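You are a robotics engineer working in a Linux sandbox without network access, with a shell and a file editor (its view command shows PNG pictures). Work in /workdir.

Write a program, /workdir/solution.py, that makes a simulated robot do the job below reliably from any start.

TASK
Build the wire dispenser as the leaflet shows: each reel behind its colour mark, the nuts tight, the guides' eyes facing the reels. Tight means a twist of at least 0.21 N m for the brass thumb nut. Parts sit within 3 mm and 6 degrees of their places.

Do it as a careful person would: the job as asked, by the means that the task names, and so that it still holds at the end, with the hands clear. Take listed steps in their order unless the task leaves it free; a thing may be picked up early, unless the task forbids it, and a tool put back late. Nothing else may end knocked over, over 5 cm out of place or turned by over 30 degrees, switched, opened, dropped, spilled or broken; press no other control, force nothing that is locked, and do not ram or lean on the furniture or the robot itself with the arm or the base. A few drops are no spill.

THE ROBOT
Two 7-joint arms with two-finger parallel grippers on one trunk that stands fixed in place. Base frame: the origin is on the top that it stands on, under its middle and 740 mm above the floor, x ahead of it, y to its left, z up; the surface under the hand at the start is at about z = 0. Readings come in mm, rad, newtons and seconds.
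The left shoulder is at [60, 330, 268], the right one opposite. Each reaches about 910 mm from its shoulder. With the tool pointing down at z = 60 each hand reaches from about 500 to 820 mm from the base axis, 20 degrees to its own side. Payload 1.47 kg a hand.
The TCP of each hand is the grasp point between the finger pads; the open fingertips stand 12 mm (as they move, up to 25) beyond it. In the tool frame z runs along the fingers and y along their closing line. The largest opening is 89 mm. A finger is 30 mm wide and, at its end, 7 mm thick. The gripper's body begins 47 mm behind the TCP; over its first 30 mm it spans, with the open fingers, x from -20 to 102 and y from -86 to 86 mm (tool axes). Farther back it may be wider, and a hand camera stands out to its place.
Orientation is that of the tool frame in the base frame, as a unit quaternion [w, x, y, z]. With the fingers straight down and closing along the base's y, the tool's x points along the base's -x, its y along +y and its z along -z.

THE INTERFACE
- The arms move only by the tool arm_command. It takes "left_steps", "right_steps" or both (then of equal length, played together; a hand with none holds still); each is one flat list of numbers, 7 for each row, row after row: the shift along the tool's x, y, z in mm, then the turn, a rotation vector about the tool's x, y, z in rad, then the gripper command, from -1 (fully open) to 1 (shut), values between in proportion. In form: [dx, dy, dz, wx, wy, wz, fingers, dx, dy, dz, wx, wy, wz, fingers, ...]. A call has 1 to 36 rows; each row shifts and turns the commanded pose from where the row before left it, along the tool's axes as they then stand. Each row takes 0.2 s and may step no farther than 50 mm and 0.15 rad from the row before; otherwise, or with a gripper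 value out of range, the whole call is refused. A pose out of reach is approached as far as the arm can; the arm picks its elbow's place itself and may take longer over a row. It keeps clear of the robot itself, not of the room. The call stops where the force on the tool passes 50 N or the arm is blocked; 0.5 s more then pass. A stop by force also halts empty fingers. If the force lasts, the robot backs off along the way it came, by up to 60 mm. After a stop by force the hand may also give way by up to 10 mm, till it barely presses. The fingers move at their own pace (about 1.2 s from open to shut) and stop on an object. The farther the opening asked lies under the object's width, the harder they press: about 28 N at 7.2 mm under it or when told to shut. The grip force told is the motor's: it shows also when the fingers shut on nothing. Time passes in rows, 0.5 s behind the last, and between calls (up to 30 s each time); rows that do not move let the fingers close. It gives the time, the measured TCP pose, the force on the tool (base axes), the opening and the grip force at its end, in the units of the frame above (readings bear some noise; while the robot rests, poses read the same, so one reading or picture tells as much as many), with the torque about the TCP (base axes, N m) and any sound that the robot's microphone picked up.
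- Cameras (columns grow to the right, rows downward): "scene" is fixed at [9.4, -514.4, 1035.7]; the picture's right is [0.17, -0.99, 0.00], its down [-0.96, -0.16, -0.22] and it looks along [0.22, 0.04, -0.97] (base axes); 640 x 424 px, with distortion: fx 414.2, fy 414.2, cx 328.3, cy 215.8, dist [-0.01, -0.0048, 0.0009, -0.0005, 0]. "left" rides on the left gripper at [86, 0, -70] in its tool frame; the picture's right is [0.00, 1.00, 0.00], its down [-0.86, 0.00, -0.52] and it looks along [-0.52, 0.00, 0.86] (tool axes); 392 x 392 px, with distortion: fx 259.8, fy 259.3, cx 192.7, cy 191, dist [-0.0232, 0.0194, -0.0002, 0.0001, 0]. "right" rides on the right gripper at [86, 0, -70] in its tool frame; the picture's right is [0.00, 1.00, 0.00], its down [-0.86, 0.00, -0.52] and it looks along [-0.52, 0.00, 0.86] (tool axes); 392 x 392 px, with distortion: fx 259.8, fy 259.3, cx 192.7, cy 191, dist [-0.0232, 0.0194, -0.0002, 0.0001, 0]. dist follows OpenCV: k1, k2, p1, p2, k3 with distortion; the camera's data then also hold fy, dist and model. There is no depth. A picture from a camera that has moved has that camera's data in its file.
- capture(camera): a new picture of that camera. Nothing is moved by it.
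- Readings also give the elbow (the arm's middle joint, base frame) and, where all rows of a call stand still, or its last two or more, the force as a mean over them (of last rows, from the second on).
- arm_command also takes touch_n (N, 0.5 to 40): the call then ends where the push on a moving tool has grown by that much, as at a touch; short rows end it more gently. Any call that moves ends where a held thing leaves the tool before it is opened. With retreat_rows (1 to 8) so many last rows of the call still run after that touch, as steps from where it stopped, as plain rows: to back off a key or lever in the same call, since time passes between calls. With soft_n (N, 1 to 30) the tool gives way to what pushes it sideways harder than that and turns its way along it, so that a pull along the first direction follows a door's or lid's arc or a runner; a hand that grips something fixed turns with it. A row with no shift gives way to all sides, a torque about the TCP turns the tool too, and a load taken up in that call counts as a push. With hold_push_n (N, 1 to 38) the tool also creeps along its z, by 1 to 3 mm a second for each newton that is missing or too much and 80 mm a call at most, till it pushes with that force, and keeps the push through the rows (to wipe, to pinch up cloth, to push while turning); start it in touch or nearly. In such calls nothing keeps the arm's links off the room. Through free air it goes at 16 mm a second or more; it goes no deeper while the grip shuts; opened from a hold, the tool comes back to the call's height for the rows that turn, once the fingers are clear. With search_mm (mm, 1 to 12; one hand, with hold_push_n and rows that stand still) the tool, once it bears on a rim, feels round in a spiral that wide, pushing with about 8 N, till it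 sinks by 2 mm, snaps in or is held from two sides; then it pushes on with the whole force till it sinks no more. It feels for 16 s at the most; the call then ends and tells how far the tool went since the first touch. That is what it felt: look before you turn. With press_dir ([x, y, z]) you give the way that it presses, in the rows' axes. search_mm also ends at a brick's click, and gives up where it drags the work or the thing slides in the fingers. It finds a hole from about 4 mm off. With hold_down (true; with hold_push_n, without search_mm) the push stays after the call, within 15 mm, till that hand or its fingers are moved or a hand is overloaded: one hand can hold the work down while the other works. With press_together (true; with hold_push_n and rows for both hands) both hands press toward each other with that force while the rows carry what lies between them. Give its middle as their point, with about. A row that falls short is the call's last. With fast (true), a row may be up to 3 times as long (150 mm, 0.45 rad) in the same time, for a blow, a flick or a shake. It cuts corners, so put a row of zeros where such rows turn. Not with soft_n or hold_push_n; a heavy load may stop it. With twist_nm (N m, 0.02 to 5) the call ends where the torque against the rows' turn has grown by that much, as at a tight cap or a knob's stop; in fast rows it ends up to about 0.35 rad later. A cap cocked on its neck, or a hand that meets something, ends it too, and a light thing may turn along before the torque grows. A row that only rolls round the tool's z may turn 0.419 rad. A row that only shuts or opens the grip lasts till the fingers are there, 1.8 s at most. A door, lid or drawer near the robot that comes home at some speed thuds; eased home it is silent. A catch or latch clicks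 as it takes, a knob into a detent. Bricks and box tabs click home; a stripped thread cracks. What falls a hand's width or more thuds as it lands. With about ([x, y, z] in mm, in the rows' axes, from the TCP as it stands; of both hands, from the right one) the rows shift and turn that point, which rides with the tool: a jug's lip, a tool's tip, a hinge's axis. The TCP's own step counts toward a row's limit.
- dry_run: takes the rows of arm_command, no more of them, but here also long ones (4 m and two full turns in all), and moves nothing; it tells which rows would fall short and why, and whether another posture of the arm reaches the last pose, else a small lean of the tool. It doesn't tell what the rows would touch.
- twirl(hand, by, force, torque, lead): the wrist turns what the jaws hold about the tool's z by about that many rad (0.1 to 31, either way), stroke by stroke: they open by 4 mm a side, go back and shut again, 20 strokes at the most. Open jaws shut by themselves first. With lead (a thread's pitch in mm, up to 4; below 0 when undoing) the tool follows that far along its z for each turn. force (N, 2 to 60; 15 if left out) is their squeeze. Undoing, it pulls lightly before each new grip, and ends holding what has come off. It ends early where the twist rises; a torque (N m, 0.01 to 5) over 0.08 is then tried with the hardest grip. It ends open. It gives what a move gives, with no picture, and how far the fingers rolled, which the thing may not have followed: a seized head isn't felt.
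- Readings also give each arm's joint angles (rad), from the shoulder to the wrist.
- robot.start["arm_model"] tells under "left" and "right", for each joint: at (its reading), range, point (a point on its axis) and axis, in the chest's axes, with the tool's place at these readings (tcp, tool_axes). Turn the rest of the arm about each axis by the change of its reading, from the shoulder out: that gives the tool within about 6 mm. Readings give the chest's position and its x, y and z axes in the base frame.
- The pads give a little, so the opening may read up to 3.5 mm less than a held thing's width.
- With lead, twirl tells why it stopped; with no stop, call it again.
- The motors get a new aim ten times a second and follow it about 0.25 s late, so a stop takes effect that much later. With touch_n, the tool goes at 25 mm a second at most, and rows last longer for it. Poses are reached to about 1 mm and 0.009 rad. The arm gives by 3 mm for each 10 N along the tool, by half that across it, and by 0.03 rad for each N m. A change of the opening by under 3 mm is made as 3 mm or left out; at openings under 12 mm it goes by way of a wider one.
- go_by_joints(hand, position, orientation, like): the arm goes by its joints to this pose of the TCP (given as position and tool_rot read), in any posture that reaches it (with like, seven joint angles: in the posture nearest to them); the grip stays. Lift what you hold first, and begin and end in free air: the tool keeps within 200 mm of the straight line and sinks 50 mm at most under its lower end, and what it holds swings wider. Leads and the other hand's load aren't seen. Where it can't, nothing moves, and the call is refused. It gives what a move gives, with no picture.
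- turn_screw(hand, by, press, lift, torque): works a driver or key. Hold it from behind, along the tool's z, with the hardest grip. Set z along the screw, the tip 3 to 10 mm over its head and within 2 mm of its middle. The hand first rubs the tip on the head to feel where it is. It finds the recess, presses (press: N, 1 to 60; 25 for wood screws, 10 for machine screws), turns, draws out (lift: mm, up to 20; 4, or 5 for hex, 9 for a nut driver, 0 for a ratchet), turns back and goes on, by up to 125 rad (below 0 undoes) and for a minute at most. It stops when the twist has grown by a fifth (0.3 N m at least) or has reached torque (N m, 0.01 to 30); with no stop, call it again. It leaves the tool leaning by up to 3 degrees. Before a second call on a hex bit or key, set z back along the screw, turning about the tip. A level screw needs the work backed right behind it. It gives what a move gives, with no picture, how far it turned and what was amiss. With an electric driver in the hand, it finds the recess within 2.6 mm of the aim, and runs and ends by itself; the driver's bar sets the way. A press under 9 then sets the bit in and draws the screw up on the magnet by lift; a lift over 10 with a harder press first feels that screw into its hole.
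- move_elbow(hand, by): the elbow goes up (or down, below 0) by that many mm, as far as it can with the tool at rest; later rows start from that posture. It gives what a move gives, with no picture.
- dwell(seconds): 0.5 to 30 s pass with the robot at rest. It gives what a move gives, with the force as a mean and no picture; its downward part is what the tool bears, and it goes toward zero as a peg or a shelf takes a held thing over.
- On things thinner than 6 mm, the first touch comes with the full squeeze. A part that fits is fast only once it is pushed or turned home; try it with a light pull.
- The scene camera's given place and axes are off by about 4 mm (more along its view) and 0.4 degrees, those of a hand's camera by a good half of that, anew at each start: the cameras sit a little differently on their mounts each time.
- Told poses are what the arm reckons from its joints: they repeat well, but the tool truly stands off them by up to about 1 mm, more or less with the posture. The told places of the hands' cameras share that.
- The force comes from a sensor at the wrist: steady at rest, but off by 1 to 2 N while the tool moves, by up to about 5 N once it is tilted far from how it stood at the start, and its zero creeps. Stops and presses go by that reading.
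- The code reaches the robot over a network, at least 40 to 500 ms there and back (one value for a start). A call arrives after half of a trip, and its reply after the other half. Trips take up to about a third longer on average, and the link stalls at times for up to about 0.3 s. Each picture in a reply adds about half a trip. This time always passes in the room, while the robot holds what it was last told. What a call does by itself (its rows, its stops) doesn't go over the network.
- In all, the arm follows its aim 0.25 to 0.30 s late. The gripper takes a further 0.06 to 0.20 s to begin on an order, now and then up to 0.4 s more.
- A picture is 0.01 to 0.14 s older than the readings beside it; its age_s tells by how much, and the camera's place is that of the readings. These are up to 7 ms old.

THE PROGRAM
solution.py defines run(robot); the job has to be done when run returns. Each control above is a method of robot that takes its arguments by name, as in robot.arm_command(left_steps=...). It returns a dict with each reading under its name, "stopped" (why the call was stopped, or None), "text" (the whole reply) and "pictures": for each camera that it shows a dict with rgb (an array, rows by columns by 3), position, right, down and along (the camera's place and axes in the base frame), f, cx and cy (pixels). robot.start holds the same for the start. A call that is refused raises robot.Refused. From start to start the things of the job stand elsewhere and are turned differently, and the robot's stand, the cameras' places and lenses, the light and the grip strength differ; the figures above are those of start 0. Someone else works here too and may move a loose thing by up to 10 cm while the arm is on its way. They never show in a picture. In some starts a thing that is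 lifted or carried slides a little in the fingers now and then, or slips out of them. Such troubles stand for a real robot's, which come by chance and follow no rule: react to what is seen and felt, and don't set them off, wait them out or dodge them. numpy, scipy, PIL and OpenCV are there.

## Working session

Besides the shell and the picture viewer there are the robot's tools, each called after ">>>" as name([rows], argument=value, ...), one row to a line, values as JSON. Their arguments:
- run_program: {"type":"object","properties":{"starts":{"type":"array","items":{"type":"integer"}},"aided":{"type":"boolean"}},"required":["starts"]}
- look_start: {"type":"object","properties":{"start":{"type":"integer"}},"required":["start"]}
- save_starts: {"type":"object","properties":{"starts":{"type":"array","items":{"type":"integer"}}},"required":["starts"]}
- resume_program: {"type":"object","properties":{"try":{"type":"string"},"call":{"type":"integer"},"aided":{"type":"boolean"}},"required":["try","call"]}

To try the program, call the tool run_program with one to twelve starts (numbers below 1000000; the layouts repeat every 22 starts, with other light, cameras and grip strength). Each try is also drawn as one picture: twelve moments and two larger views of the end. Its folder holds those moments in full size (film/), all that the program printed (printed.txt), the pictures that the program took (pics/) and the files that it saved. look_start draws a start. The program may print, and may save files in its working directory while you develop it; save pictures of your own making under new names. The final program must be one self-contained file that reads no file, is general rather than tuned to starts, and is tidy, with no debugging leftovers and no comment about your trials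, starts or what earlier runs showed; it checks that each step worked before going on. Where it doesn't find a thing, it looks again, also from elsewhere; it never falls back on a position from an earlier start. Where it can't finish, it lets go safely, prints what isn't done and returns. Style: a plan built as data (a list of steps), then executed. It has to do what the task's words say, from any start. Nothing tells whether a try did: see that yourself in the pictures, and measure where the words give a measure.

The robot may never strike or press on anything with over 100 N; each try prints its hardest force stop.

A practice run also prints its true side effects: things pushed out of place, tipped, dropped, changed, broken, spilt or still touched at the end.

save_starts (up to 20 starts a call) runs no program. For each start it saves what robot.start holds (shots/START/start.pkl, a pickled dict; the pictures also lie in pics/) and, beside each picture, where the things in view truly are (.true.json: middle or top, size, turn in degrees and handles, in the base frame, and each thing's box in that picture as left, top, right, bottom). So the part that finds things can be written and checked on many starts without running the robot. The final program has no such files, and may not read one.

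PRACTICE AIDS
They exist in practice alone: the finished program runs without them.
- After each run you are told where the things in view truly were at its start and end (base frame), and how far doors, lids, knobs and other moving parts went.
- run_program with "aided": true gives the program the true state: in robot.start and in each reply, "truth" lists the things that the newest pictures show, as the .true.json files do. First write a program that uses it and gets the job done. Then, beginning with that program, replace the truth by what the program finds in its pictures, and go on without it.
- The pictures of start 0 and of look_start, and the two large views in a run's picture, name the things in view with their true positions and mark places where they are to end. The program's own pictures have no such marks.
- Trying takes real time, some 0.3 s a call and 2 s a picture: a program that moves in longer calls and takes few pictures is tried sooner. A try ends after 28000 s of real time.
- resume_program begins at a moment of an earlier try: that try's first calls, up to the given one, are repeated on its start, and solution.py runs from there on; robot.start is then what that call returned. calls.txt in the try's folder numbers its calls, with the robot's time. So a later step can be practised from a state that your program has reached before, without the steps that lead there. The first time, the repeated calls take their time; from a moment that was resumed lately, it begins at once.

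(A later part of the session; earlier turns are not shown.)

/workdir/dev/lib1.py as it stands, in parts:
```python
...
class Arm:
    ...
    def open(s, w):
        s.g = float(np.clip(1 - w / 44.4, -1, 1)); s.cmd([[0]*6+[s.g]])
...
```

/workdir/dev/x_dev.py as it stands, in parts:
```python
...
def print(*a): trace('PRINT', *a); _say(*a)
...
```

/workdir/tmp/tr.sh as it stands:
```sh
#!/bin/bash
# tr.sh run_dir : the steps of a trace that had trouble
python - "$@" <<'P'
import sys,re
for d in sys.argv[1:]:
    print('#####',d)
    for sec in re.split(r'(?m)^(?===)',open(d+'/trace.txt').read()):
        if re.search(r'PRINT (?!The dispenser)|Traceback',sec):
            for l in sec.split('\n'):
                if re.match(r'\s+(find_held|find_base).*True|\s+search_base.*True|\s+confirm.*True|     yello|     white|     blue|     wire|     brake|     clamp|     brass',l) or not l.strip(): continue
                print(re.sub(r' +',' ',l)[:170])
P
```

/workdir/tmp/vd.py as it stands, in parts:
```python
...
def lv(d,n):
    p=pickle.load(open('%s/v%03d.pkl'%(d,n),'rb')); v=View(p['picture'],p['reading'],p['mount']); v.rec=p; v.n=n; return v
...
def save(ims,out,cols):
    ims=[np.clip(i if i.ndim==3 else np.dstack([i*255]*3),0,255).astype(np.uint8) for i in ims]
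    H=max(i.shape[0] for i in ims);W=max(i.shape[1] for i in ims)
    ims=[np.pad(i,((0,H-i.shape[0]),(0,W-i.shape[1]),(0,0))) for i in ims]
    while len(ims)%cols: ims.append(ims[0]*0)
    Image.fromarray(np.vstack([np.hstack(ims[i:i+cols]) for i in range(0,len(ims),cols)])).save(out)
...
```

>>> run_program(starts=[61,62,63,64,65,66,67,68,69,70,71,80], aided=true)

```text
start 61: the program ran to its end; ended at 1261 s after 559 calls; force stops 0; side effects: none; picture: runs/024_start61/film.png
truly, at the start (base frame, mm): dispenser base middle [237.0, -453.0, 46.0], turned -96.0 degrees; brake hub middle [354.0, -395.0, 9.0], turned 163.0 degrees; yellow wire reel middle [311.0, -246.0, 23.0], turned -171.0 degrees; clamp hub middle [117.0, -510.0, 9.0], turned -144.0 degrees; wire guide middle [368.0, -458.0, 30.0], turned -90.0 degrees; brake hub middle [355.0, -314.0, 9.0], turned 177.0 degrees; white wire reel middle [182.0, -265.0, 23.0], turned 158.0 degrees; clamp hub middle [232.0, -618.0, 9.0], turned 177.0 degrees; wire guide middle [368.0, -510.0, 30.0], turned -90.0 degrees; brake hub middle [319.0, -131.0, 9.0], turned 170.0 degrees; blue wire reel middle [195.0, -136.0, 23.0], turned -164.0 degrees; clamp hub middle [319.0, -656.0, 9.0], turned -178.0 degrees; wire guide middle [368.0, -562.0, 30.0], turned -90.0 degrees; brass thumb nut middle [101.0, -597.0, 7.0], turned 173.0 degrees; brass thumb nut middle [242.0, -729.0, 7.0], turned -170.0 degrees; brass thumb nut middle [390.0, -693.0, 7.0], turned 170.0 degrees
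truly, at the end (base frame, mm): dispenser base middle [237.0, -453.0, 46.0], turned -96.0 degrees; yellow wire reel middle [274.0, -368.0, 45.0], turned -176.0 degrees; clamp hub middle [266.0, -455.0, 69.0], turned -149.0 degrees; wire guide middle [200.0, -361.0, 38.0], turned -96.0 degrees; brake hub middle [265.0, -455.0, 21.0], turned 174.0 degrees; white wire reel middle [265.0, -456.0, 45.0], turned 93.0 degrees; clamp hub middle [257.0, -543.0, 69.0], turned 170.0 degrees; wire guide middle [183.0, -536.0, 38.0], turned -96.0 degrees; brake hub middle [274.0, -368.0, 21.0], turned 164.0 degrees; blue wire reel middle [256.0, -543.0, 45.0], turned 175.0 degrees; wire guide middle [192.0, -449.0, 38.0], turned -96.0 degrees; brass thumb nut middle [265.0, -456.0, 85.0], turned 155.0 degrees; brass thumb nut middle [257.0, -543.0, 85.0], turned 160.0 degrees; leaflet middle [548.0, -545.0, 133.0], turned -82.0 degrees; leaflet middle [529.0, 350.0, 133.0], turned -90.0 degrees; small retainer middle [360.0, 140.0, 7.0], turned -82.0 degrees
The dispenser is built.

start 62: the program ran to its end; ended at 587 s after 398 calls; force stops 0; side effects: none; picture: runs/024_start62/film.png
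truly, at the start (base frame, mm): dispenser base middle [241.0, -470.0, 46.0], turned -89.0 degrees; brake hub middle [345.0, -396.0, 9.0], turned -169.0 degrees; yellow wire reel middle [337.0, -246.0, 23.0], turned -167.0 degrees; clamp hub middle [97.0, -612.0, 9.0], turned -149.0 degrees; wire guide middle [368.0, -458.0, 30.0], turned -90.0 degrees; brake hub middle [371.0, -312.0, 9.0], turned -180.0 degrees; white wire reel middle [232.0, -263.0, 23.0], turned -178.0 degrees; clamp hub middle [263.0, -632.0, 9.0], turned 177.0 degrees; wire guide middle [368.0, -510.0, 30.0], turned -90.0 degrees; brake hub middle [371.0, -157.0, 9.0], turned 167.0 degrees; blue wire reel middle [152.0, -271.0, 23.0], turned 166.0 degrees; clamp hub middle [351.0, -679.0, 9.0], turned 165.0 degrees; wire guide middle [368.0, -562.0, 30.0], turned -90.0 degrees; brass thumb nut middle [159.0, -712.0, 7.0], turned 155.0 degrees; brass thumb nut middle [294.0, -715.0, 7.0], turned -179.0 degrees; brass thumb nut middle [213.0, -706.0, 7.0], turned 172.0 degrees
truly, at the end (base frame, mm): dispenser base middle [241.0, -470.0, 46.0], turned -89.0 degrees; brake hub middle [270.0, -557.0, 21.0], turned 176.0 degrees; yellow wire reel middle [267.0, -381.0, 45.0], turned -165.0 degrees; clamp hub middle [97.0, -612.0, 9.0], turned -149.0 degrees; wire guide middle [368.0, -458.0, 30.0], turned -90.0 degrees; brake hub middle [268.0, -469.0, 21.0], turned -179.0 degrees; white wire reel middle [268.0, -468.0, 45.0], turned 167.0 degrees; clamp hub middle [263.0, -632.0, 9.0], turned 177.0 degrees; wire guide middle [368.0, -510.0, 30.0], turned -90.0 degrees; brake hub middle [267.0, -382.0, 21.0], turned 169.0 degrees; blue wire reel middle [152.0, -271.0, 23.0], turned 166.0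 degrees; clamp hub middle [351.0, -679.0, 9.0], turned 165.0 degrees; wire guide middle [368.0, -562.0, 30.0], turned -90.0 degrees; brass thumb nut middle [159.0, -712.0, 7.0], turned 155.0 degrees; brass thumb nut middle [294.0, -715.0, 7.0], turned -179.0 degrees; brass thumb nut middle [213.0, -706.0, 7.0], turned 172.0 degrees
reel 3: the fingers met something on their way down
reel 3: the fingers met something on their way down
reel 3: the fingers met something on their way down
reel 3: the fingers met something on their way down
reel 3: the fingers met something on their way down
reel 3: the fingers met something on their way down
Not done: reel 3, clamp hub 1, clamp hub 2, clamp hub 3, make room for the guides, nut 1, tighten nut 1, nut 2, tighten nut 2, nut 3, tighten nut 3, guide 1, guide 2, guide 3.

start 63: the program ran to its end; ended at 1256 s after 553 calls; force stops 0; side effects: none; picture: runs/024_start63/film.png
truly, at the start (base frame, mm): dispenser base middle [247.0, -437.0, 46.0], turned -94.0 degrees; brake hub middle [370.0, -398.0, 9.0], turned 176.0 degrees; yellow wire reel middle [310.0, -253.0, 23.0], turned -176.0 degrees; clamp hub middle [189.0, -615.0, 9.0], turned -155.0 degrees; wire guide middle [368.0, -458.0, 30.0], turned -90.0 degrees; brake hub middle [391.0, -289.0, 9.0], turned 179.0 degrees; white wire reel middle [190.0, -256.0, 23.0], turned 170.0 degrees; clamp hub middle [291.0, -609.0, 9.0], turned 168.0 degrees; wire guide middle [368.0, -510.0, 30.0], turned -90.0 degrees; brake hub middle [323.0, -169.0, 9.0], turned -155.0 degrees; blue wire reel middle [148.0, -164.0, 23.0], turned 178.0 degrees; clamp hub middle [427.0, -626.0, 9.0], turned -161.0 degrees; wire guide middle [368.0, -562.0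, 30.0], turned -90.0 degrees; brass thumb nut middle [193.0, -689.0, 7.0], turned 142.0 degrees; brass thumb nut middle [266.0, -728.0, 7.0], turned 178.0 degrees; brass thumb nut middle [326.0, -685.0, 7.0], turned -174.0 degrees
truly, at the end (base frame, mm): dispenser base middle [245.0, -437.0, 46.0], turned -94.0 degrees; brake hub middle [268.0, -526.0, 21.0], turned 174.0 degrees; yellow wire reel middle [279.0, -350.0, 45.0], turned 179.0 degrees; clamp hub middle [279.0, -350.0, 69.0], turned -160.0 degrees; wire guide middle [205.0, -345.0, 38.0], turned -94.0 degrees; brake hub middle [278.0, -350.0, 21.0], turned 177.0 degrees; white wire reel middle [274.0, -438.0, 45.0], turned 172.0 degrees; clamp hub middle [268.0, -526.0, 69.0], turned 163.0 degrees; wire guide middle [194.0, -521.0, 38.0], turned -94.0 degrees; brake hub middle [274.0, -438.0, 21.0], turned -157.0 degrees; blue wire reel middle [268.0, -525.0, 45.0], turned 170.0 degrees; clamp hub middle [273.0, -438.0, 69.0], turned -166.0 degrees; wire guide middle [199.0, -433.0, 38.0], turned -94.0 degrees; brass thumb nut middle [279.0, -351.0, 85.0], turned 145.0 degrees; brass thumb nut middle [273.0, -438.0, 85.0], turned 159.0 degrees; brass thumb nut middle [268.0, -526.0, 85.0], turned 115.0 degrees
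The dispenser is built.

start 64: the program ran to its end; ended at 1765 s after 725 calls; force stops 0; side effects: none; picture: runs/024_start64/film.png
truly, at the start (base frame, mm): dispenser base middle [215.0, -371.0, 46.0], turned -93.0 degrees; brake hub middle [335.0, -280.0, 9.0], turned -169.0 degrees; yellow wire reel middle [309.0, -186.0, 23.0], turned 171.0 degrees; clamp hub middle [210.0, -538.0, 9.0], turned -172.0 degrees; wire guide middle [368.0, -358.0, 30.0], turned -90.0 degrees; brake hub middle [382.0, -171.0, 9.0], turned -178.0 degrees; clamp hub middle [324.0, -450.0, 9.0], turned 166.0 degrees; wire guide middle [368.0, -410.0, 30.0], turned -90.0 degrees; brake hub middle [315.0, -82.0, 9.0], turned -167.0 degrees; blue wire reel middle [211.0, -32.0, 23.0], turned 149.0 degrees; clamp hub middle [324.0, -538.0, 9.0], turned -179.0 degrees; wire guide middle [368.0, -462.0, 30.0], turned -90.0 degrees; brass thumb nut middle [154.0, -557.0, 7.0], turned 154.0 degrees; brass thumb nut middle [249.0, -626.0, 7.0], turned 171.0 degrees; brass thumb nut middle [415.0, -577.0, 7.0], turned 146.0 degrees; leaflet middle [551.0, -280.0, 133.0], turned -98.0 degrees
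truly, at the end (base frame, mm): dispenser base middle [245.0, -372.0, 46.0], turned -91.0 degrees; brake hub middle [273.0, -373.0, 21.0], turned -174.0 degrees; yellow wire reel middle [275.0, -285.0, 45.0], turned 174.0 degrees; clamp hub middle [273.0, -373.0, 69.0], turned -173.0 degrees; wire guide middle [199.0, -372.0, 38.0], turned 89.0 degrees; brake hub middle [271.0, -461.0, 21.0], turned 179.0 degrees; white wire reel middle [274.0, -373.0, 45.0], turned -171.0 degrees; clamp hub middle [271.0, -460.0, 69.0], turned 162.0 degrees; wire guide middle [201.0, -283.0, 38.0], turned -91.0 degrees; brake hub middle [275.0, -284.0, 21.0], turned -169.0 degrees; blue wire reel middle [271.0, -460.0, 45.0], turned 163.0 degrees; clamp hub middle [275.0, -285.0, 69.0], turned -180.0 degrees; wire guide middle [197.0, -459.0, 38.0], turned -91.0 degrees; brass thumb nut middle [273.0, -373.0, 85.0], turned 124.0 degrees; brass thumb nut middle [274.0, -285.0, 85.0], turned 141.0 degrees; brass thumb nut middle [271.0, -461.0, 85.0], turned 118.0 degrees
guide 2: the wire guide does not go in
guide 2: the part has left the fingers
The dispenser is built.

start 65: the program ran to its end; ended at 1334 s after 598 calls; force stops 0; side effects: none; picture: runs/024_start65/film.png
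truly, at the start (base frame, mm): dispenser base middle [233.0, -440.0, 46.0], turned -93.0 degrees; brake hub middle [391.0, -391.0, 9.0], turned -177.0 degrees; yellow wire reel middle [353.0, -253.0, 23.0], turned 180.0 degrees; clamp hub middle [212.0, -672.0, 9.0], turned 174.0 degrees; wire guide middle [368.0, -458.0, 30.0], turned -90.0 degrees; brake hub middle [399.0, -321.0, 9.0], turned 180.0 degrees; white wire reel middle [189.0, -251.0, 23.0], turned 170.0 degrees; clamp hub middle [207.0, -618.0, 9.0], turned 174.0 degrees; wire guide middle [368.0, -510.0, 30.0], turned -90.0 degrees; brake hub middle [264.0, -140.0, 9.0], turned -161.0 degrees; blue wire reel middle [272.0, -240.0, 23.0], turned -178.0 degrees; clamp hub middle [386.0, -613.0, 9.0], turned -160.0 degrees; wire guide middle [368.0, -562.0, 30.0], turned -90.0 degrees; brass thumb nut middle [202.0, -740.0, 7.0], turned -160.0 degrees; brass thumb nut middle [281.0, -718.0, 7.0], turned -160.0 degrees; brass thumb nut middle [418.0, -713.0, 7.0], turned 159.0 degrees
truly, at the end (base frame, mm): dispenser base middle [241.0, -437.0, 46.0], turned -97.0 degrees; yellow wire reel middle [280.0, -353.0, 45.0], turned 178.0 degrees; clamp hub middle [268.0, -441.0, 69.0], turned 168.0 degrees; wire guide middle [186.0, -519.0, 38.0], turned -97.0 degrees; brake hub middle [268.0, -440.0, 21.0], turned 175.0 degrees; white wire reel middle [268.0, -441.0, 45.0], turned 180.0 degrees; clamp hub middle [279.0, -353.0, 69.0], turned 178.0 degrees; wire guide middle [195.0, -432.0, 38.0], turned -97.0 degrees; brake hub middle [279.0, -353.0, 21.0], turned -163.0 degrees; blue wire reel middle [258.0, -527.0, 45.0], turned 175.0 degrees; clamp hub middle [258.0, -528.0, 69.0], turned -168.0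 degrees; wire guide middle [205.0, -345.0, 38.0], turned -96.0 degrees; brass thumb nut middle [269.0, -440.0, 85.0], turned 169.0 degrees; brass thumb nut middle [259.0, -528.0, 85.0], turned 174.0 degrees; small latch lock middle [360.0, 210.0, 19.0], turned -90.0 degrees; leaflet middle [529.0, 350.0, 133.0], turned -90.0 degrees
The dispenser is built.

start 66: the program ran to its end; ended at 1282 s after 563 calls; force stops 0; side effects: none; picture: runs/024_start66/film.png
truly, at the start (base frame, mm): dispenser base middle [226.0, -464.0, 46.0], turned -81.0 degrees; brake hub middle [404.0, -386.0, 9.0], turned 173.0 degrees; yellow wire reel middle [394.0, -250.0, 23.0], turned -174.0 degrees; clamp hub middle [156.0, -650.0, 9.0], turned 179.0 degrees; wire guide middle [368.0, -458.0, 30.0], turned -90.0 degrees; brake hub middle [317.0, -288.0, 9.0], turned 172.0 degrees; white wire reel middle [242.0, -278.0, 23.0], turned 163.0 degrees; clamp hub middle [285.0, -675.0, 9.0], turned -176.0 degrees; wire guide middle [368.0, -510.0, 30.0], turned -90.0 degrees; brake hub middle [404.0, -165.0, 9.0], turned -177.0 degrees; blue wire reel middle [228.0, -191.0, 23.0], turned 166.0 degrees; clamp hub middle [347.0, -610.0, 9.0], turned -180.0 degrees; wire guide middle [368.0, -562.0, 30.0], turned -90.0 degrees; brass thumb nut middle [146.0, -704.0, 7.0], turned 157.0 degrees; brass thumb nut middle [229.0, -725.0, 7.0], turned 174.0 degrees; brass thumb nut middle [401.0, -631.0, 7.0], turned -166.0 degrees
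truly, at the end (base frame, mm): dispenser base middle [243.0, -456.0, 46.0], turned -90.0 degrees; yellow wire reel middle [272.0, -368.0, 45.0], turned 179.0 degrees; clamp hub middle [270.0, -456.0, 69.0], turned 166.0 degrees; wire guide middle [196.0, -368.0, 38.0], turned -90.0 degrees; brake hub middle [271.0, -368.0, 21.0], turned 171.0 degrees; white wire reel middle [270.0, -457.0, 45.0], turned 149.0 degrees; wire guide middle [196.0, -456.0, 38.0], turned -90.0 degrees; brake hub middle [270.0, -456.0, 21.0], turned -176.0 degrees; blue wire reel middle [270.0, -544.0, 45.0], turned 150.0 degrees; clamp hub middle [270.0, -544.0, 69.0], turned 165.0 degrees; wire guide middle [196.0, -544.0, 38.0], turned -90.0 degrees; brass thumb nut middle [271.0, -456.0, 85.0], turned 148.0 degrees; brass thumb nut middle [271.0, -544.0, 85.0], turned 161.0 degrees; leaflet middle [529.0, 350.0, 133.0], turned -90.0 degrees; leaflet middle [541.0, -387.0, 133.0], turned -91.0 degrees; small retainer middle [360.0, 140.0, 7.0], turned -82.0 degrees
The dispenser is built.

start 67: the program ran to its end; ended at 1184 s after 578 calls; force stops 0; side effects: none; picture: runs/024_start67/film.png
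truly, at the start (base frame, mm): dispenser base middle [223.0, -469.0, 46.0], turned -84.0 degrees; brake hub middle [348.0, -382.0, 9.0], turned -178.0 degrees; yellow wire reel middle [302.0, -281.0, 23.0], turned 179.0 degrees; clamp hub middle [218.0, -632.0, 9.0], turned -180.0 degrees; wire guide middle [368.0, -458.0, 30.0], turned -90.0 degrees; brake hub middle [398.0, -275.0, 9.0], turned 147.0 degrees; white wire reel middle [186.0, -274.0, 23.0], turned 164.0 degrees; clamp hub middle [271.0, -639.0, 9.0], turned -179.0 degrees; wire guide middle [368.0, -510.0, 30.0], turned -90.0 degrees; brake hub middle [332.0, -172.0, 9.0], turned -157.0 degrees; blue wire reel middle [148.0, -150.0, 23.0], turned 148.0 degrees; clamp hub middle [345.0, -611.0, 9.0], turned -169.0 degrees; wire guide middle [368.0, -562.0, 30.0], turned -90.0 degrees; brass thumb nut middle [182.0, -688.0, 7.0], turned 172.0 degrees; brass thumb nut middle [214.0, -737.0, 7.0], turned 179.0 degrees; brass thumb nut middle [380.0, -687.0, 7.0], turned 164.0 degrees
truly, at the end (base frame, mm): dispenser base middle [240.0, -463.0, 46.0], turned -92.0 degrees; yellow wire reel middle [272.0, -376.0, 45.0], turned -174.0 degrees; clamp hub middle [267.0, -464.0, 69.0], turned 178.0 degrees; wire guide middle [194.0, -462.0, 38.0], turned -92.0 degrees; brake hub middle [267.0, -464.0, 21.0], turned 149.0 degrees; white wire reel middle [267.0, -464.0, 45.0], turned 88.0 degrees; clamp hub middle [271.0, -376.0, 69.0], turned -173.0 degrees; wire guide middle [191.0, -549.0, 38.0], turned -92.0 degrees; brake hub middle [271.0, -376.0, 21.0], turned -150.0 degrees; blue wire reel middle [264.0, -552.0, 45.0], turned 130.0 degrees; clamp hub middle [264.0, -552.0, 69.0], turned -170.0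 degrees; wire guide middle [197.0, -373.0, 38.0], turned -92.0 degrees; brass thumb nut middle [268.0, -464.0, 85.0], turned -155.0 degrees; brass thumb nut middle [265.0, -552.0, 85.0], turned 154.0 degrees; brass thumb nut middle [271.0, -376.0, 85.0], turned 133.0 degrees; small latch lock middle [360.0, 210.0, 19.0], turned -90.0 degrees
The dispenser is built.

start 68: the program ran to its end; ended at 1248 s after 596 calls; force stops 0; side effects: none; picture: runs/024_start68/film.png
truly, at the start (base frame, mm): dispenser base middle [262.0, -466.0, 46.0], turned -85.0 degrees; brake hub middle [418.0, -421.0, 9.0], turned -175.0 degrees; yellow wire reel middle [314.0, -252.0, 23.0], turned -176.0 degrees; clamp hub middle [191.0, -669.0, 9.0], turned 167.0 degrees; wire guide middle [368.0, -458.0, 30.0], turned -90.0 degrees; brake hub middle [410.0, -285.0, 9.0], turned -147.0 degrees; white wire reel middle [204.0, -266.0, 23.0], turned -163.0 degrees; clamp hub middle [249.0, -637.0, 9.0], turned 170.0 degrees; wire guide middle [368.0, -510.0, 30.0], turned -90.0 degrees; brake hub middle [335.0, -139.0, 9.0], turned 166.0 degrees; blue wire reel middle [92.0, -235.0, 23.0], turned -165.0 degrees; clamp hub middle [326.0, -634.0, 9.0], turned 175.0 degrees; wire guide middle [368.0, -562.0, 30.0], turned -90.0 degrees; brass thumb nut middle [222.0, -729.0, 7.0], turned 157.0 degrees; brass thumb nut middle [287.0, -699.0, 7.0], turned -179.0 degrees; brass thumb nut middle [425.0, -574.0, 7.0], turned 177.0 degrees
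truly, at the end (base frame, mm): dispenser base middle [262.0, -466.0, 46.0], turned -85.0 degrees; yellow wire reel middle [283.0, -376.0, 45.0], turned -171.0 degrees; wire guide middle [208.0, -382.0, 38.0], turned -85.0 degrees; brake hub middle [290.0, -463.0, 21.0], turned -128.0 degrees; white wire reel middle [289.0, -463.0, 45.0], turned -158.0 degrees; clamp hub middle [298.0, -551.0, 69.0], turned 175.0 degrees; wire guide middle [216.0, -469.0, 38.0], turned -85.0 degrees; brake hub middle [282.0, -376.0, 21.0], turned 173.0 degrees; blue wire reel middle [297.0, -551.0, 45.0], turned 64.0 degrees; clamp hub middle [289.0, -464.0, 69.0], turned -179.0 degrees; wire guide middle [223.0, -557.0, 38.0], turned -85.0 degrees; brass thumb nut middle [290.0, -464.0, 85.0], turned 137.0 degrees; brass thumb nut middle [297.0, -551.0, 85.0], turned 157.0 degrees; small latch lock middle [360.0, 210.0, 19.0], turned -90.0 degrees; leaflet middle [529.0, 350.0, 133.0], turned -90.0 degrees; small retainer middle [360.0, 140.0, 7.0], turned -82.0 degrees
brake hub 2: the brake hub is not where it was
The dispenser is built.

start 69: the program ran to its end; ended at 1628 s after 740 calls; force stops 0; side effects: none; picture: runs/024_start69/film.png
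truly, at the start (base frame, mm): dispenser base middle [219.0, -444.0, 46.0], turned -88.0 degrees; brake hub middle [353.0, -396.0, 9.0], turned -155.0 degrees; yellow wire reel middle [303.0, -242.0, 23.0], turned 177.0 degrees; clamp hub middle [173.0, -622.0, 9.0], turned -162.0 degrees; wire guide middle [368.0, -458.0, 30.0], turned -90.0 degrees; brake hub middle [339.0, -310.0, 9.0], turned 178.0 degrees; white wire reel middle [167.0, -262.0, 23.0], turned -175.0 degrees; clamp hub middle [241.0, -664.0, 9.0], turned 151.0 degrees; wire guide middle [368.0, -510.0, 30.0], turned -90.0 degrees; brake hub middle [299.0, -167.0, 9.0], turned 175.0 degrees; blue wire reel middle [183.0, -149.0, 23.0], turned -176.0 degrees; clamp hub middle [306.0, -642.0, 9.0], turned 168.0 degrees; wire guide middle [368.0, -562.0, 30.0], turned -90.0 degrees; brass thumb nut middle [157.0, -697.0, 7.0], turned 162.0 degrees; brass thumb nut middle [258.0, -725.0, 7.0], turned 174.0 degrees; brass thumb nut middle [424.0, -652.0, 7.0], turned 156.0 degrees
truly, at the end (base frame, mm): dispenser base middle [238.0, -438.0, 46.0], turned -97.0 degrees; brake hub middle [255.0, -529.0, 21.0], turned -163.0 degrees; yellow wire reel middle [277.0, -354.0, 45.0], turned 168.0 degrees; clamp hub middle [277.0, -355.0, 69.0], turned -164.0 degrees; wire guide middle [203.0, -346.0, 38.0], turned -97.0 degrees; brake hub middle [277.0, -354.0, 21.0], turned 173.0 degrees; white wire reel middle [265.0, -442.0, 45.0], turned 134.0 degrees; clamp hub middle [255.0, -529.0, 69.0], turned 143.0 degrees; wire guide middle [193.0, -433.0, 38.0], turned -97.0 degrees; brake hub middle [265.0, -441.0, 21.0], turned 171.0 degrees; blue wire reel middle [255.0, -529.0, 45.0], turned 132.0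 degrees; clamp hub middle [265.0, -442.0, 69.0], turned 161.0 degrees; wire guide middle [183.0, -520.0, 38.0], turned -97.0 degrees; brass thumb nut middle [276.0, -354.0, 85.0], turned 112.0 degrees; brass thumb nut middle [266.0, -442.0, 85.0], turned 141.0 degrees; brass thumb nut middle [256.0, -529.0, 85.0], turned -133.0 degrees
reel 1: the part has left the fingers
nut 3: the part has left the fingers
The dispenser is built.

start 70: the program ran to its end; ended at 1335 s after 617 calls; force stops 0; side effects: none; picture: runs/024_start70/film.png
truly, at the start (base frame, mm): dispenser base middle [210.0, -452.0, 46.0], turned -80.0 degrees; brake hub middle [339.0, -395.0, 9.0], turned 144.0 degrees; yellow wire reel middle [329.0, -245.0, 23.0], turned 171.0 degrees; clamp hub middle [165.0, -656.0, 9.0], turned -157.0 degrees; wire guide middle [368.0, -458.0, 30.0], turned -90.0 degrees; brake hub middle [402.0, -296.0, 9.0], turned -160.0 degrees; white wire reel middle [217.0, -267.0, 23.0], turned -165.0 degrees; clamp hub middle [231.0, -633.0, 9.0], turned -149.0 degrees; wire guide middle [368.0, -510.0, 30.0], turned -90.0 degrees; brake hub middle [368.0, -170.0, 9.0], turned 168.0 degrees; blue wire reel middle [145.0, -163.0, 23.0], turned -158.0 degrees; clamp hub middle [367.0, -674.0, 9.0], turned -171.0 degrees; wire guide middle [368.0, -562.0, 30.0], turned -90.0 degrees; brass thumb nut middle [245.0, -742.0, 7.0], turned 177.0 degrees; brass thumb nut middle [253.0, -693.0, 7.0], turned 179.0 degrees; brass thumb nut middle [451.0, -690.0, 7.0], turned -156.0 degrees
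truly, at the end (base frame, mm): dispenser base middle [239.0, -438.0, 46.0], turned -95.0 degrees; yellow wire reel middle [276.0, -352.0, 45.0], turned 165.0 degrees; clamp hub middle [266.0, -440.0, 69.0], turned -178.0 degrees; wire guide middle [193.0, -434.0, 38.0], turned -95.0 degrees; brake hub middle [266.0, -440.0, 21.0], turned -149.0 degrees; white wire reel middle [266.0, -440.0, 45.0], turned 176.0 degrees; clamp hub middle [258.0, -528.0, 69.0], turned -173.0 degrees; wire guide middle [185.0, -521.0, 38.0], turned -95.0 degrees; brake hub middle [275.0, -353.0, 21.0], turned 149.0 degrees; blue wire reel middle [258.0, -527.0, 45.0], turned -165.0 degrees; clamp hub middle [275.0, -352.0, 69.0], turned 170.0 degrees; wire guide middle [202.0, -346.0, 38.0], turned -95.0 degrees; brass thumb nut middle [267.0, -440.0, 85.0], turned 140.0 degrees; brass thumb nut middle [259.0, -528.0, 85.0], turned 103.0 degrees; brass thumb nut middle [275.0, -353.0, 85.0], turned 175.0 degrees; small latch lock middle [360.0, 210.0, 19.0], turned -90.0 degrees
reel 1: the yellow wire reel is not where it was
The dispenser is built.

start 71: the program ran to its end; ended at 1421 s after 616 calls; force stops 0; side effects: none; picture: runs/024_start71/film.png
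truly, at the start (base frame, mm): dispenser base middle [223.0, -453.0, 46.0], turned -89.0 degrees; brake hub middle [330.0, -391.0, 9.0], turned -163.0 degrees; yellow wire reel middle [305.0, -272.0, 23.0], turned 170.0 degrees; clamp hub middle [88.0, -569.0, 9.0], turned 161.0 degrees; wire guide middle [368.0, -458.0, 30.0], turned -90.0 degrees; brake hub middle [371.0, -312.0, 9.0], turned 180.0 degrees; white wire reel middle [225.0, -257.0, 23.0], turned -178.0 degrees; clamp hub middle [212.0, -622.0, 9.0], turned -171.0 degrees; wire guide middle [368.0, -510.0, 30.0], turned -90.0 degrees; brake hub middle [308.0, -141.0, 9.0], turned 154.0 degrees; clamp hub middle [393.0, -656.0, 9.0], turned -172.0 degrees; wire guide middle [368.0, -562.0, 30.0], turned -90.0 degrees; brass thumb nut middle [131.0, -661.0, 7.0], turned 159.0 degrees; brass thumb nut middle [223.0, -701.0, 7.0], turned -167.0 degrees; brass thumb nut middle [382.0, -719.0, 7.0], turned -163.0 degrees; small retainer middle [360.0, 140.0, 7.0], turned -82.0 degrees
truly, at the end (base frame, mm): dispenser base middle [239.0, -449.0, 46.0], turned -97.0 degrees; brake hub middle [255.0, -540.0, 21.0], turned 157.0 degrees; yellow wire reel middle [278.0, -365.0, 45.0], turned 171.0 degrees; clamp hub middle [278.0, -365.0, 69.0], turned 165.0 degrees; wire guide middle [204.0, -356.0, 38.0], turned -97.0 degrees; brake hub middle [266.0, -452.0, 21.0], turned -172.0 degrees; white wire reel middle [265.0, -452.0, 45.0], turned 176.0 degrees; clamp hub middle [266.0, -452.0, 69.0], turned -177.0 degrees; wire guide middle [193.0, -444.0, 38.0], turned -97.0 degrees; brake hub middle [278.0, -365.0, 21.0], turned 148.0 degrees; blue wire reel middle [255.0, -539.0, 45.0], turned 138.0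 degrees; clamp hub middle [255.0, -539.0, 69.0], turned -179.0 degrees; wire guide middle [182.0, -531.0, 38.0], turned -97.0 degrees; brass thumb nut middle [256.0, -540.0, 85.0], turned 125.0 degrees; brass thumb nut middle [277.0, -365.0, 85.0], turned -138.0 degrees; brass thumb nut middle [266.0, -452.0, 85.0], turned 165.0 degrees
nut 1: the brass thumb nut is not where it was
The dispenser is built.

start 80: the program ran to its end; ended at 1235 s after 574 calls; force stops 0; side effects: none; picture: runs/024_start80/film.png
truly, at the start (base frame, mm): dispenser base middle [225.0, -444.0, 46.0], turned -87.0 degrees; brake hub middle [362.0, -372.0, 9.0], turned -173.0 degrees; yellow wire reel middle [301.0, -256.0, 23.0], turned 179.0 degrees; clamp hub middle [186.0, -636.0, 9.0], turned 150.0 degrees; wire guide middle [368.0, -458.0, 30.0], turned -90.0 degrees; brake hub middle [374.0, -270.0, 9.0], turned -177.0 degrees; white wire reel middle [187.0, -267.0, 23.0], turned 175.0 degrees; clamp hub middle [289.0, -615.0, 9.0], turned -175.0 degrees; wire guide middle [368.0, -510.0, 30.0], turned -90.0 degrees; brake hub middle [232.0, -158.0, 9.0], turned 171.0 degrees; clamp hub middle [378.0, -627.0, 9.0], turned -178.0 degrees; wire guide middle [368.0, -562.0, 30.0], turned -90.0 degrees; brass thumb nut middle [107.0, -667.0, 7.0], turned -168.0 degrees; brass thumb nut middle [232.0, -696.0, 7.0], turned 178.0 degrees; brass thumb nut middle [316.0, -685.0, 7.0], turned 148.0 degrees; large retainer middle [300.0, 140.0, 7.0], turned -99.0 degrees
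truly, at the end (base frame, mm): dispenser base middle [242.0, -439.0, 46.0], turned -95.0 degrees; brake hub middle [269.0, -441.0, 21.0], turned 180.0 degrees; yellow wire reel middle [279.0, -355.0, 45.0], turned -178.0 degrees; clamp hub middle [279.0, -354.0, 69.0], turned 151.0 degrees; wire guide middle [205.0, -347.0, 38.0], turned -96.0 degrees; brake hub middle [261.0, -529.0, 21.0], turned 178.0 degrees; white wire reel middle [269.0, -441.0, 45.0], turned 141.0 degrees; clamp hub middle [269.0, -442.0, 69.0], turned -180.0 degrees; wire guide middle [188.0, -522.0, 38.0], turned -95.0 degrees; brake hub middle [279.0, -354.0, 21.0], turned 175.0 degrees; blue wire reel middle [261.0, -529.0, 45.0], turned 116.0 degrees; clamp hub middle [261.0, -529.0, 69.0], turned 176.0 degrees; wire guide middle [197.0, -435.0, 38.0], turned -95.0 degrees; brass thumb nut middle [278.0, -354.0, 85.0], turned 163.0 degrees; brass thumb nut middle [270.0, -442.0, 85.0], turned 147.0 degrees; brass thumb nut middle [262.0, -529.0, 85.0], turned 110.0 degrees
The dispenser is built.
```

```bash
cd /workdir; tmp/tr.sh runs/024_start62 | cut -c1-200 | head -30; grep -n "confirm <blue" runs/024_start62/trace.txt | head -4; tmp/tr.sh runs/024_start64 runs/024_start69 | cut -c1-200
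```

```text
##### runs/024_start62
== reel 3 t 251.2 call 177
 go_over None -> <[ 151.4 -269.5 43.8 15.0 24.0] open 72 cost -3> [ 2.1 -1.0 -1.1 2.7 2.7 -1.3 -1.9]
 call 183 arm_command [ 150.8 -269.9 102.2] right hand out of reach, approached as far as the arm can: row 2 (row 2: the arm would meet the robot's body; short by 13.0 mm
 call 184 arm_command [ 150.8 -269.8 102.0] right hand out of reach, approached as far as the arm can: row 1 (row 1: the arm would meet the robot's body; short by 13.0 mm
 call 185 arm_command [ 150.8 -269.8 102.1] right hand out of reach, approached as far as the arm can: row 1 (row 1: the arm would meet the robot's body; short by 13.0 mm
 call 188 arm_command [ 150.8 -269.8 102.1] right hand out of reach, approached as far as the arm can: row 1 (row 1: the arm would meet the robot's body; short by 13.0 mm
 call 189 arm_command [ 150.8 -269.8 102.1] right hand out of reach, approached as far as the arm can: row 1 (row 1: the arm would meet the robot's body; short by 13.0 mm
 call 190 arm_command [ 150.8 -269.8 102.1] right hand out of reach, approached as far as the arm can: row 1 (row 1: the arm would meet the robot's body; short by 13.0 mm
 call 191 arm_command [ 150.8 -269.8 102.1] right hand out of reach, approached as far as the arm can: row 1 (row 1: the arm would meet the robot's body; short by 29.0 mm
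PRINT reel 3: the fingers met something on their way down
 take_posture False -> None 
 survey -> None v41 <base [ 239.7 -468.4] -89.1> mount [-1.1 -1.9 3.7 0.5 0.0 -0.1] ('yellow', 'white', 'blue')
 take_posture True -> None 
 go_over None -> <[ 151.5 -269.8 43.8 15.0 24.0] open 72 cost -3> [ 1.9 -0.7 -1.1 2.7 2.8 -1.2 -2.2]
 call 224 arm_command [ 151.3 -269.7 102.1] right hand out of reach, approached as far as the arm can: row 2 (row 2: the arm would meet the robot's body; short by 13.0 mm
 call 225 arm_command [ 151.4 -270.1 100.7] right hand out of reach, approached as far as the arm can: row 1 (row 1: the arm would meet the robot's body; short by 12.0 mm
 call 226 arm_command [ 151.4 -270.0 100.8] right hand out of reach, approached as far as the arm can: row 1 (row 1: the arm would meet the robot's body; short by 12.0 mm
 call 229 arm_command [ 151.4 -270.0 100.8] right hand out of reach, approached as far as the arm can: row 1 (row 1: the arm would meet the robot's body; short by 12.0 mm
 call 230 arm_command [ 151.4 -270.0 100.8] right hand out of reach, approached as far as the arm can: row 1 (row 1: the arm would meet the robot's body; short by 12.0 mm
 call 231 arm_command [ 151.4 -270.0 100.8] right hand out of reach, approached as far as the arm can: row 1 (row 1: the arm would meet the robot's body; short by 12.0 mm
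 call 232 arm_command [ 151.4 -270.0 100.8] right hand out of reach, approached as far as the arm can: row 1 (row 1: the arm would meet the robot's body; short by 29.0 mm
PRINT reel 3: the fingers met something on their way down
 take_posture False -> None 
 survey -> None v48 <base [ 239.8 -468.4] -89.1> mount [-1.1 -1.9 3.7 0.5 0.0 -0.1] ('yellow', 'white', 'blue')
 take_posture True -> None 
 go_over None -> <[ 151.5 -269.7 43.8 15.0 24.0] open 72 cost -3> [ 1.9 -0.7 -1.1 2.6 2.8 -1.2 -2.2]
 call 265 arm_command [ 151.5 -269.7 101.3] right hand out of reach, approached as far as the arm can: row 2 (row 2: the arm would meet the robot's body; short by 12.0 mm
 call 266 arm_command [ 151.2 -269.8 101.1] right hand out of reach, approached as far as the arm can: row 1 (row 1: the arm would meet the robot's body; short by 13.0 mm
 call 267 arm_command [ 151.2 -269.8 101.1] right hand out of reach, approached as far as the arm can: row 1 (row 1: the arm would meet the robot's body; short by 12.0 mm
76:  confirm <blue wire reel [ 151.2 -269.9    0.0] tilt 0 yaw 0> -> True v35 q 0.86 0.98
80:  confirm <blue wire reel [ 151.2 -270.1    0.0] tilt 0 yaw 0> -> True v36 q 0.78 0.98
92:  confirm <blue wire reel [ 151.0 -269.9    0.0] tilt 0 yaw 0> -> True v42 q 0.87 0.98
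96:  confirm <blue wire reel [ 151.3 -270.1    0.0] tilt 0 yaw 0> -> True v43 q 0.80 0.98
##### runs/024_start64
== guide 2 t 1354.5 call 510
 go_over True -> <[ 368.6 -357.7 60.9 270.0 0.0] open 27 cost -10> [ 1.7 -0.4 -1.5 2.2 2.7 -1.0 -1.1]
 seize <wire guide [ 368.2 -357.7 4.0] tilt 0 yaw 90> <[ 368.2 -357.7 60.9 270.3 0.0] open 27 cost 0> 2.50 -> None w 11.2
 go_over -> <[ 199.6 -370.8 69.0 -91.0 0.3] open 27 cost -10> [ 0.8 -0.8 -0.7 2.8 2.6 -1.1 -1.0]
 call 534 arm_command [ 199.3 -371.3 92.0] stopped in row 1 (right hand): the force on the tool changed by as much as was asked
 call 535 arm_command [ 199.7 -374.0 77.7] the right tool went since the first touch: [0.1, -2.8, -3.0]
 feel_in 7 4 -> False 
 call 536 arm_command [ 198.7 -368.5 76.0] the right tool went since the first touch: [-0.6, 6.1, -2.1]
 feel_in 7 4 -> False 
 call 537 arm_command [ 200.9 -368.5 73.9] the right tool went since the first touch: [2.0, 0.1, -1.9]
 feel_in 7 4 -> False 
PRINT guide 2: the wire guide does not go in
 go_over -> <[ 224.8 -683.7 55.0 265.0 0.3] open 27 cost -10> [ 1.0 -0.9 -1.6 1.9 2.2 -1.3 -1.7]
 call 542 arm_command [ 230.8 -683.7 64.2] stopped in row 8 (right hand): the force on the tool changed by as much as was asked
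 put_down -> [ 231.5 -683.5 33.7] [ 229.4 -683.0 165.1 265.9 0.4]
 take_posture False -> None 
 spots wire guide [[225, -690, 30], [492, -480, 17], [150, -852, 30], [141, -864, 17], [-18, -873, 5]]
 fallen [v92 v93 v94 v95] [ 225.0 -690.0 30.0] [<wire guide [ 232.3 -686.1 0.0] tilt 0 yaw 83> 0.86] TRUE off [0.3 0.9 0.5] tilt 0
 survey -> None v95 <base [ 245.3 -371.8] -91.0> mount [ 2.6 -1.1 0.5 0.0 -0.2 -0.0] ('yellow', 'white', 'blue')
 take_posture True -> None 
 go_over True -> <[ 232.3 -686.1 56.9 263.3 0.0] open 27 cost -10> [ 1.1 -0.8 -1.7 1.9 2.3 -1.3 -1.8]
 call 596 arm_command [ 231.9 -686.2 165.9] heard: thud | stopped in row 3 (right hand): the held thing left the tool
PRINT guide 2: the part has left the fingers
 take_posture False -> None 
 spots wire guide [[231, -714, 17], [237, -741, 30], [228, -753, 5], [495, -474, 5], [150, -852, 30]]
 fallen [v103 v104 v105 v106] [ 231.0 -714.0 17.0] [<wire guide [ 229.9 -757.4 5.9] tilt 84 yaw -106> 0.89] TRUE off [1.4 0.9 0.5] tilt 84
 survey -> None v106 <base [ 245.3 -371.7] -91.0> mount [ 2.6 -1.1 0.5 0.0 -0.2 -0.0] ('yellow', 'white', 'blue')
 go_over -> <[ 230.9 -703.3 32.1 269.0 -55.0] open 21 cost -8> [-0.4 -0.4 -0.6 2.8 -2.0 0.7 2.2]
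 seize <wire guide [ 229.9 -757.4 5.9] tilt 84 yaw -106> <[ 230.9 -703.3 32.1 269.0 -55.0] open 21 cost -8> 4 -> None w 11.2
 go_over -> <[ 244.0 -674.5 54.3 25.0 29.3] open 27 cost -10> [ 0.6 -0.4 -1.4 2.3 -0.8 1.3 -0.7]
 call 643 arm_command [ 244.6 -674.9 57.8] stopped in row 10 (right hand): the force on the tool changed by as much as was asked
 put_down -> [ 225.4 -683.6 27.9] [ 244.2 -675.4 165.5 24.6 29.0]
 fallen [v107 v108 v109 v110] [ 225.4 -683.6 27.9] [<wire guide [ 225.6 -683.4 0.0] tilt 0 yaw 23> 0.82] TRUE off [0.6 0.6 0.5] tilt 0
 take_posture True -> None 
 go_over True -> <[ 225.6 -683.4 56.9 203.3 0.0] open 27 cost -10> [ 1.1 -0.6 -1.9 1.9 2.5 -1.1 -0.9]
 seize <wire guide [ 225.4 -683.0 0.0] tilt 0 yaw 25> <[ 225.4 -683.0 56.9 204.9 0.0] open 27 cost 0> 2.50 -> None w 10.9
 go_over -> <[ 199.2 -370.9 69.2 -91.0 -0.1] open 27 cost -10> [ 0.7 -0.8 -0.6 2.8 2.7 -1.1 -1.1]
 call 686 arm_command [ 199.1 -371.2 68.9] stopped in row 2 (right hand): the force on the tool changed by as much as was asked
 put_in 1 -> None foot [ 0.0 -0.4 -0.3]
 shows wire guide 1 0.00 -> True v115 q 0.93 0.94
##### runs/024_start69
== reel 1 t 174.9 call 124
 go_over True -> <[ 303.6 -241.6 39.6 270.0 0.0] open 72 cost -10> [ 1.9 -0.5 -1.2 2.4 2.6 -1.0 -0.5]
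 call 142 arm_command [ 303.2 -242.9 164.7] stopped in row 4 (right hand): the held thing left the tool
PRINT reel 1: the part has left the fingers
 take_posture False -> None 
 spots yellow wire reel [[282, -240, 39]]
 fallen [v32 v33 v34 v35] [ 282.0 -240.0 38.9] [<yellow wire reel [ 281.9 -242.3 0.0] tilt 0 yaw -8> 0.94] TRUE off [-0.1 0.7 0.0] tilt 0
 survey -> None v35 <base [ 219.2 -442.7] -87.9> mount [ 3.6 0.8 0.9 0.3 0.2 -0.0] ('yellow', 'white', 'blue')
 take_posture True -> None 
 go_over True -> <[ 281.9 -242.3 39.6 225.0 0.0] open 72 cost -10> [ 0.7 -0.2 -0.3 2.4 3.1 -0.9 -0.3]
 seize <yellow wire reel [ 281.6 -242.4 0.0] tilt 0 yaw -8> <[ 281.6 -242.4 39.6 225.0 0.0] open 72 cost 0> 47.50 -> None w 55.5
 go_over -> <[ 244.0 -353.5 61.4 227.1 0.0] open 72 cost -10> [ 1.2 -0.8 -0.9 2.7 2.5 -1.1 -0.0]
 call 207 arm_command [ 243.7 -353.7 61.3] stopped in row 3 (right hand): the force on the tool changed by as much as was asked
 put_in 0 -> None foot [-0.2 0.1 -0.1]
 shows yellow wire reel 0 0.00 -> True v40 q 0.96 0.91
== nut 3 t 1080.0 call 491
 go_over False -> <[ 424.4 -650.5 28.7 255.0 0.0] open 46 cost -10> [-0.8 0.1 0.1 2.1 -0.0 0.9 1.1]
 call 506 arm_command [ 423.7 -651.5 164.8] stopped in row 4 (right hand): the held thing left the tool
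PRINT nut 3: the part has left the fingers
 spots brass thumb nut [[378, -630, 7], [231, -420, 32], [219, -438, 7], [267, -462, 57], [246, -459, 57]]
 fallen [v90 v91 v92 v93] [ 378.0 -630.0 7.4] [<brass thumb nut [ 378.1 -631.0 14.0] tilt 180 yaw -3> 0.82] TRUE off [0.1 1.0 0.0] tilt 180
 survey -> None v93 <base [ 238.4 -437.7] -96.7> mount [ 3.6 0.8 0.9 0.3 0.2 -0.0] ('yellow', 'white', 'blue')
 go_over -> <[ 365.2 -632.2 26.9 5.4 -60.0] open 38 cost 13> [-1.7 0.4 0.3 2.4 -1.8 -1.0 0.5]
 seize <brass thumb nut [ 378.1 -631.0 14.0] tilt 180 yaw -3> <[ 365.2 -632.2 26.9 5.4 -60.0] open 38 cost 13> 4 -> None w 29.1
 go_over -> <[ 269.6 -128.6 30.1 130.0 30.2] open 45 cost -10> [ 2.3 0.6 -1.4 2.2 -3.1 -1.0 1.7]
 put_down -> [ 282.4 -143.6 17.8] [ 270.0 -128.6 165.3 130.0 30.1]
 fallen [v94 v95 v96 v97] [ 282.4 -143.6 17.8] [<brass thumb nut [ 278.1 -137.4 14.8] tilt 90 yaw 41> 0.83] TRUE off [0.7 0.3 0.8] tilt 90
 go_over -> <[ 293.9 -155.6 30.1 -49.1 30.0] open 39 cost -8> [ 1.2 0.4 -1.2 2.3 -2.4 -1.3 -2.7]
 seize <brass thumb nut [ 278.1 -137.4 14.8] tilt 90 yaw 41> <[ 293.9 -155.6 30.1 -49.1 30.0] open 39 cost -8> 4 -> None w 27.6
 go_over -> <[ 279.5 -128.4 26.9 280.0 -60.0] open 44 cost -8> [ 1.9 1.1 -1.2 1.8 -3.0 -1.5 -1.2]
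 put_down -> [ 282.4 -143.3 9.6] [ 279.8 -128.3 165.5 -80.0 -59.9]
 fallen [v98 v99 v100 v101] [ 282.4 -143.3 9.6] [<brass thumb nut [ 282.7 -143.9 0.0] tilt 0 yaw -172> 0.91] TRUE off [-0.3 0.1 0.0] tilt 0
 take_posture False -> None 
 go_over False -> <[ 282.7 -143.9 28.7 300.0 0.0] open 46 cost -10> [ 0.4 -0.6 0.3 2.7 0.2 1.0 1.6]
 seize <brass thumb nut [ 282.9 -144.0 0.0] tilt 0 yaw -172> <[ 282.9 -144.0 28.7 300.0 0.0] open 46 cost 0> 21.50 -> None w 30.0
 go_over -> <[ 255.9 -528.3 113.7 -66.7 -0.0] open 46 cost -10> [-0.3 -0.7 -0.5 2.8 -0.4 1.0 0.7]
 call 625 arm_command [ 255.4 -528.9 113.8] stopped in row 2 (right hand): the force on the tool changed by as much as was asked
 put_in 2 -> None foot [-0.4 -0.0 7.1]
 shows brass thumb nut 2 7.00 -> True v106 q 0.89 0.97
```

```bash
cd /workdir && grep -A16 "== guide 2" runs/024_start64/trace.txt | cut -c1-220; python - <<'E'
import os; os.environ['MODS']='w0_head w1_geo w2_things w3_arm w4_view w5_find w6_eyes w7_job'
exec(open('/workdir/tmp/vd.py').read())
ims=[]
for n in range(78,88):
    v=lv('runs/024_start64',n)
    T=[t for t in v.rec['truth'] or [] if t['name']=='wire guide']
    t=min(T,key=lambda t:np.linalg.norm(t['centre']-v.tcp)) if T else None
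    print(n,v.rec['call'],v.tcp,t and (np.array(t['centre'])-v.tcp,t['tilt'],t.get('yaw',t.get('turn'))))
    if n in (80,81,85,86): ims.append(cv2.resize(v.rgb,None,fx=1.5,fy=1.5))
save(ims,'tmp/a.png',2)
E
```

```text
== guide 2 t 1354.5 call 510
  go_over True -> <[ 368.6 -357.7   60.9  270.0    0.0] open 27 cost -10> [ 1.7 -0.4 -1.5  2.2  2.7 -1.0 -1.1]
  confirm <wire guide [ 368.3 -357.7    4.0] tilt 0 yaw 90> -> True v83 q 0.90 0.97
  confirm <wire guide [ 368.2 -357.7    4.0] tilt 0 yaw 90> -> True v84 q 0.83 0.97
  seize <wire guide [ 368.2 -357.7    4.0] tilt 0 yaw 90> <[ 368.2 -357.7   60.9  270.3    0.0] open 27 cost 0> 2.50 -> None w 11.2
  go_over -> <[ 199.6 -370.8   69.0  -91.0    0.3] open 27 cost -10> [ 0.8 -0.8 -0.7  2.8  2.6 -1.1 -1.0]
  find_base v85 3 <wire guide [ 0.0  0.1 57.0] tilt 180 yaw 180> -> True <base [ 245.1 -371.5] -91.0> q 0.96
  find_base v86 1 <wire guide [ 0.0  0.1 57.0] tilt 180 yaw 180> -> True <base [ 245.2 -371.6] -91.0> q 0.89
   call 534 arm_command [ 199.3 -371.3   92.0] stopped in row 1 (right hand): the force on the tool changed by as much as was asked
   call 535 arm_command [ 199.7 -374.0   77.7] the right tool went since the first touch: [0.1, -2.8, -3.0]
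  feel_in 7 4 -> False 
   call 536 arm_command [ 198.7 -368.5   76.0] the right tool went since the first touch: [-0.6, 6.1, -2.1]
  feel_in 7 4 -> False 
   call 537 arm_command [ 200.9 -368.5   73.9] the right tool went since the first touch: [2.0, 0.1, -1.9]
  feel_in 7 4 -> False 
PRINT guide 2: the wire guide does not go in
  go_over -> <[ 224.8 -683.7   55.0  265.0    0.3] open 27 cost -10> [ 1.0 -0.9 -1.6  1.9  2.2 -1.3 -1.7]
78 486 [ 368.4 -409.7  164.4] (array([  -0.4,   -0.3, -134.4]), 0, -90.0)
79 490 [ 369.  -409.6  106.2] (array([ -1. ,  -0.4, -76.2]), 0, -90.0)
80 501 [ 200.8 -283.3  164.5] (array([  0.2,  -0.7, -30.5]), 1, -91.0)
81 503 [ 200.7 -282.8   97.1] (array([ -0.7,  -0.2, -30.1]), 1, -91.0)
82 510 [ 201.1 -283.5  164.8] (array([  -0.1,    0.5, -126.8]), 0, -91.0)
83 514 [ 368.9 -358.6  164.3] (array([  -0.9,    0.6, -134.3]), 0, -90.0)
84 518 [ 368.4 -358.1  106.2] (array([ -0.4,   0.1, -76.2]), 0, -90.0)
85 530 [ 200.3 -372.3  164.8] (array([  0.7,   0.3, -42.8]), 2, -91.0)
86 532 [ 199.5 -371.4   96.9] (array([  0.5,   0.4, -42.9]), 2, -91.0)
87 553 [ 310.3 -690.   279.6] (array([ -78.3,    3. , -253.6]), 0, -95.0)
```

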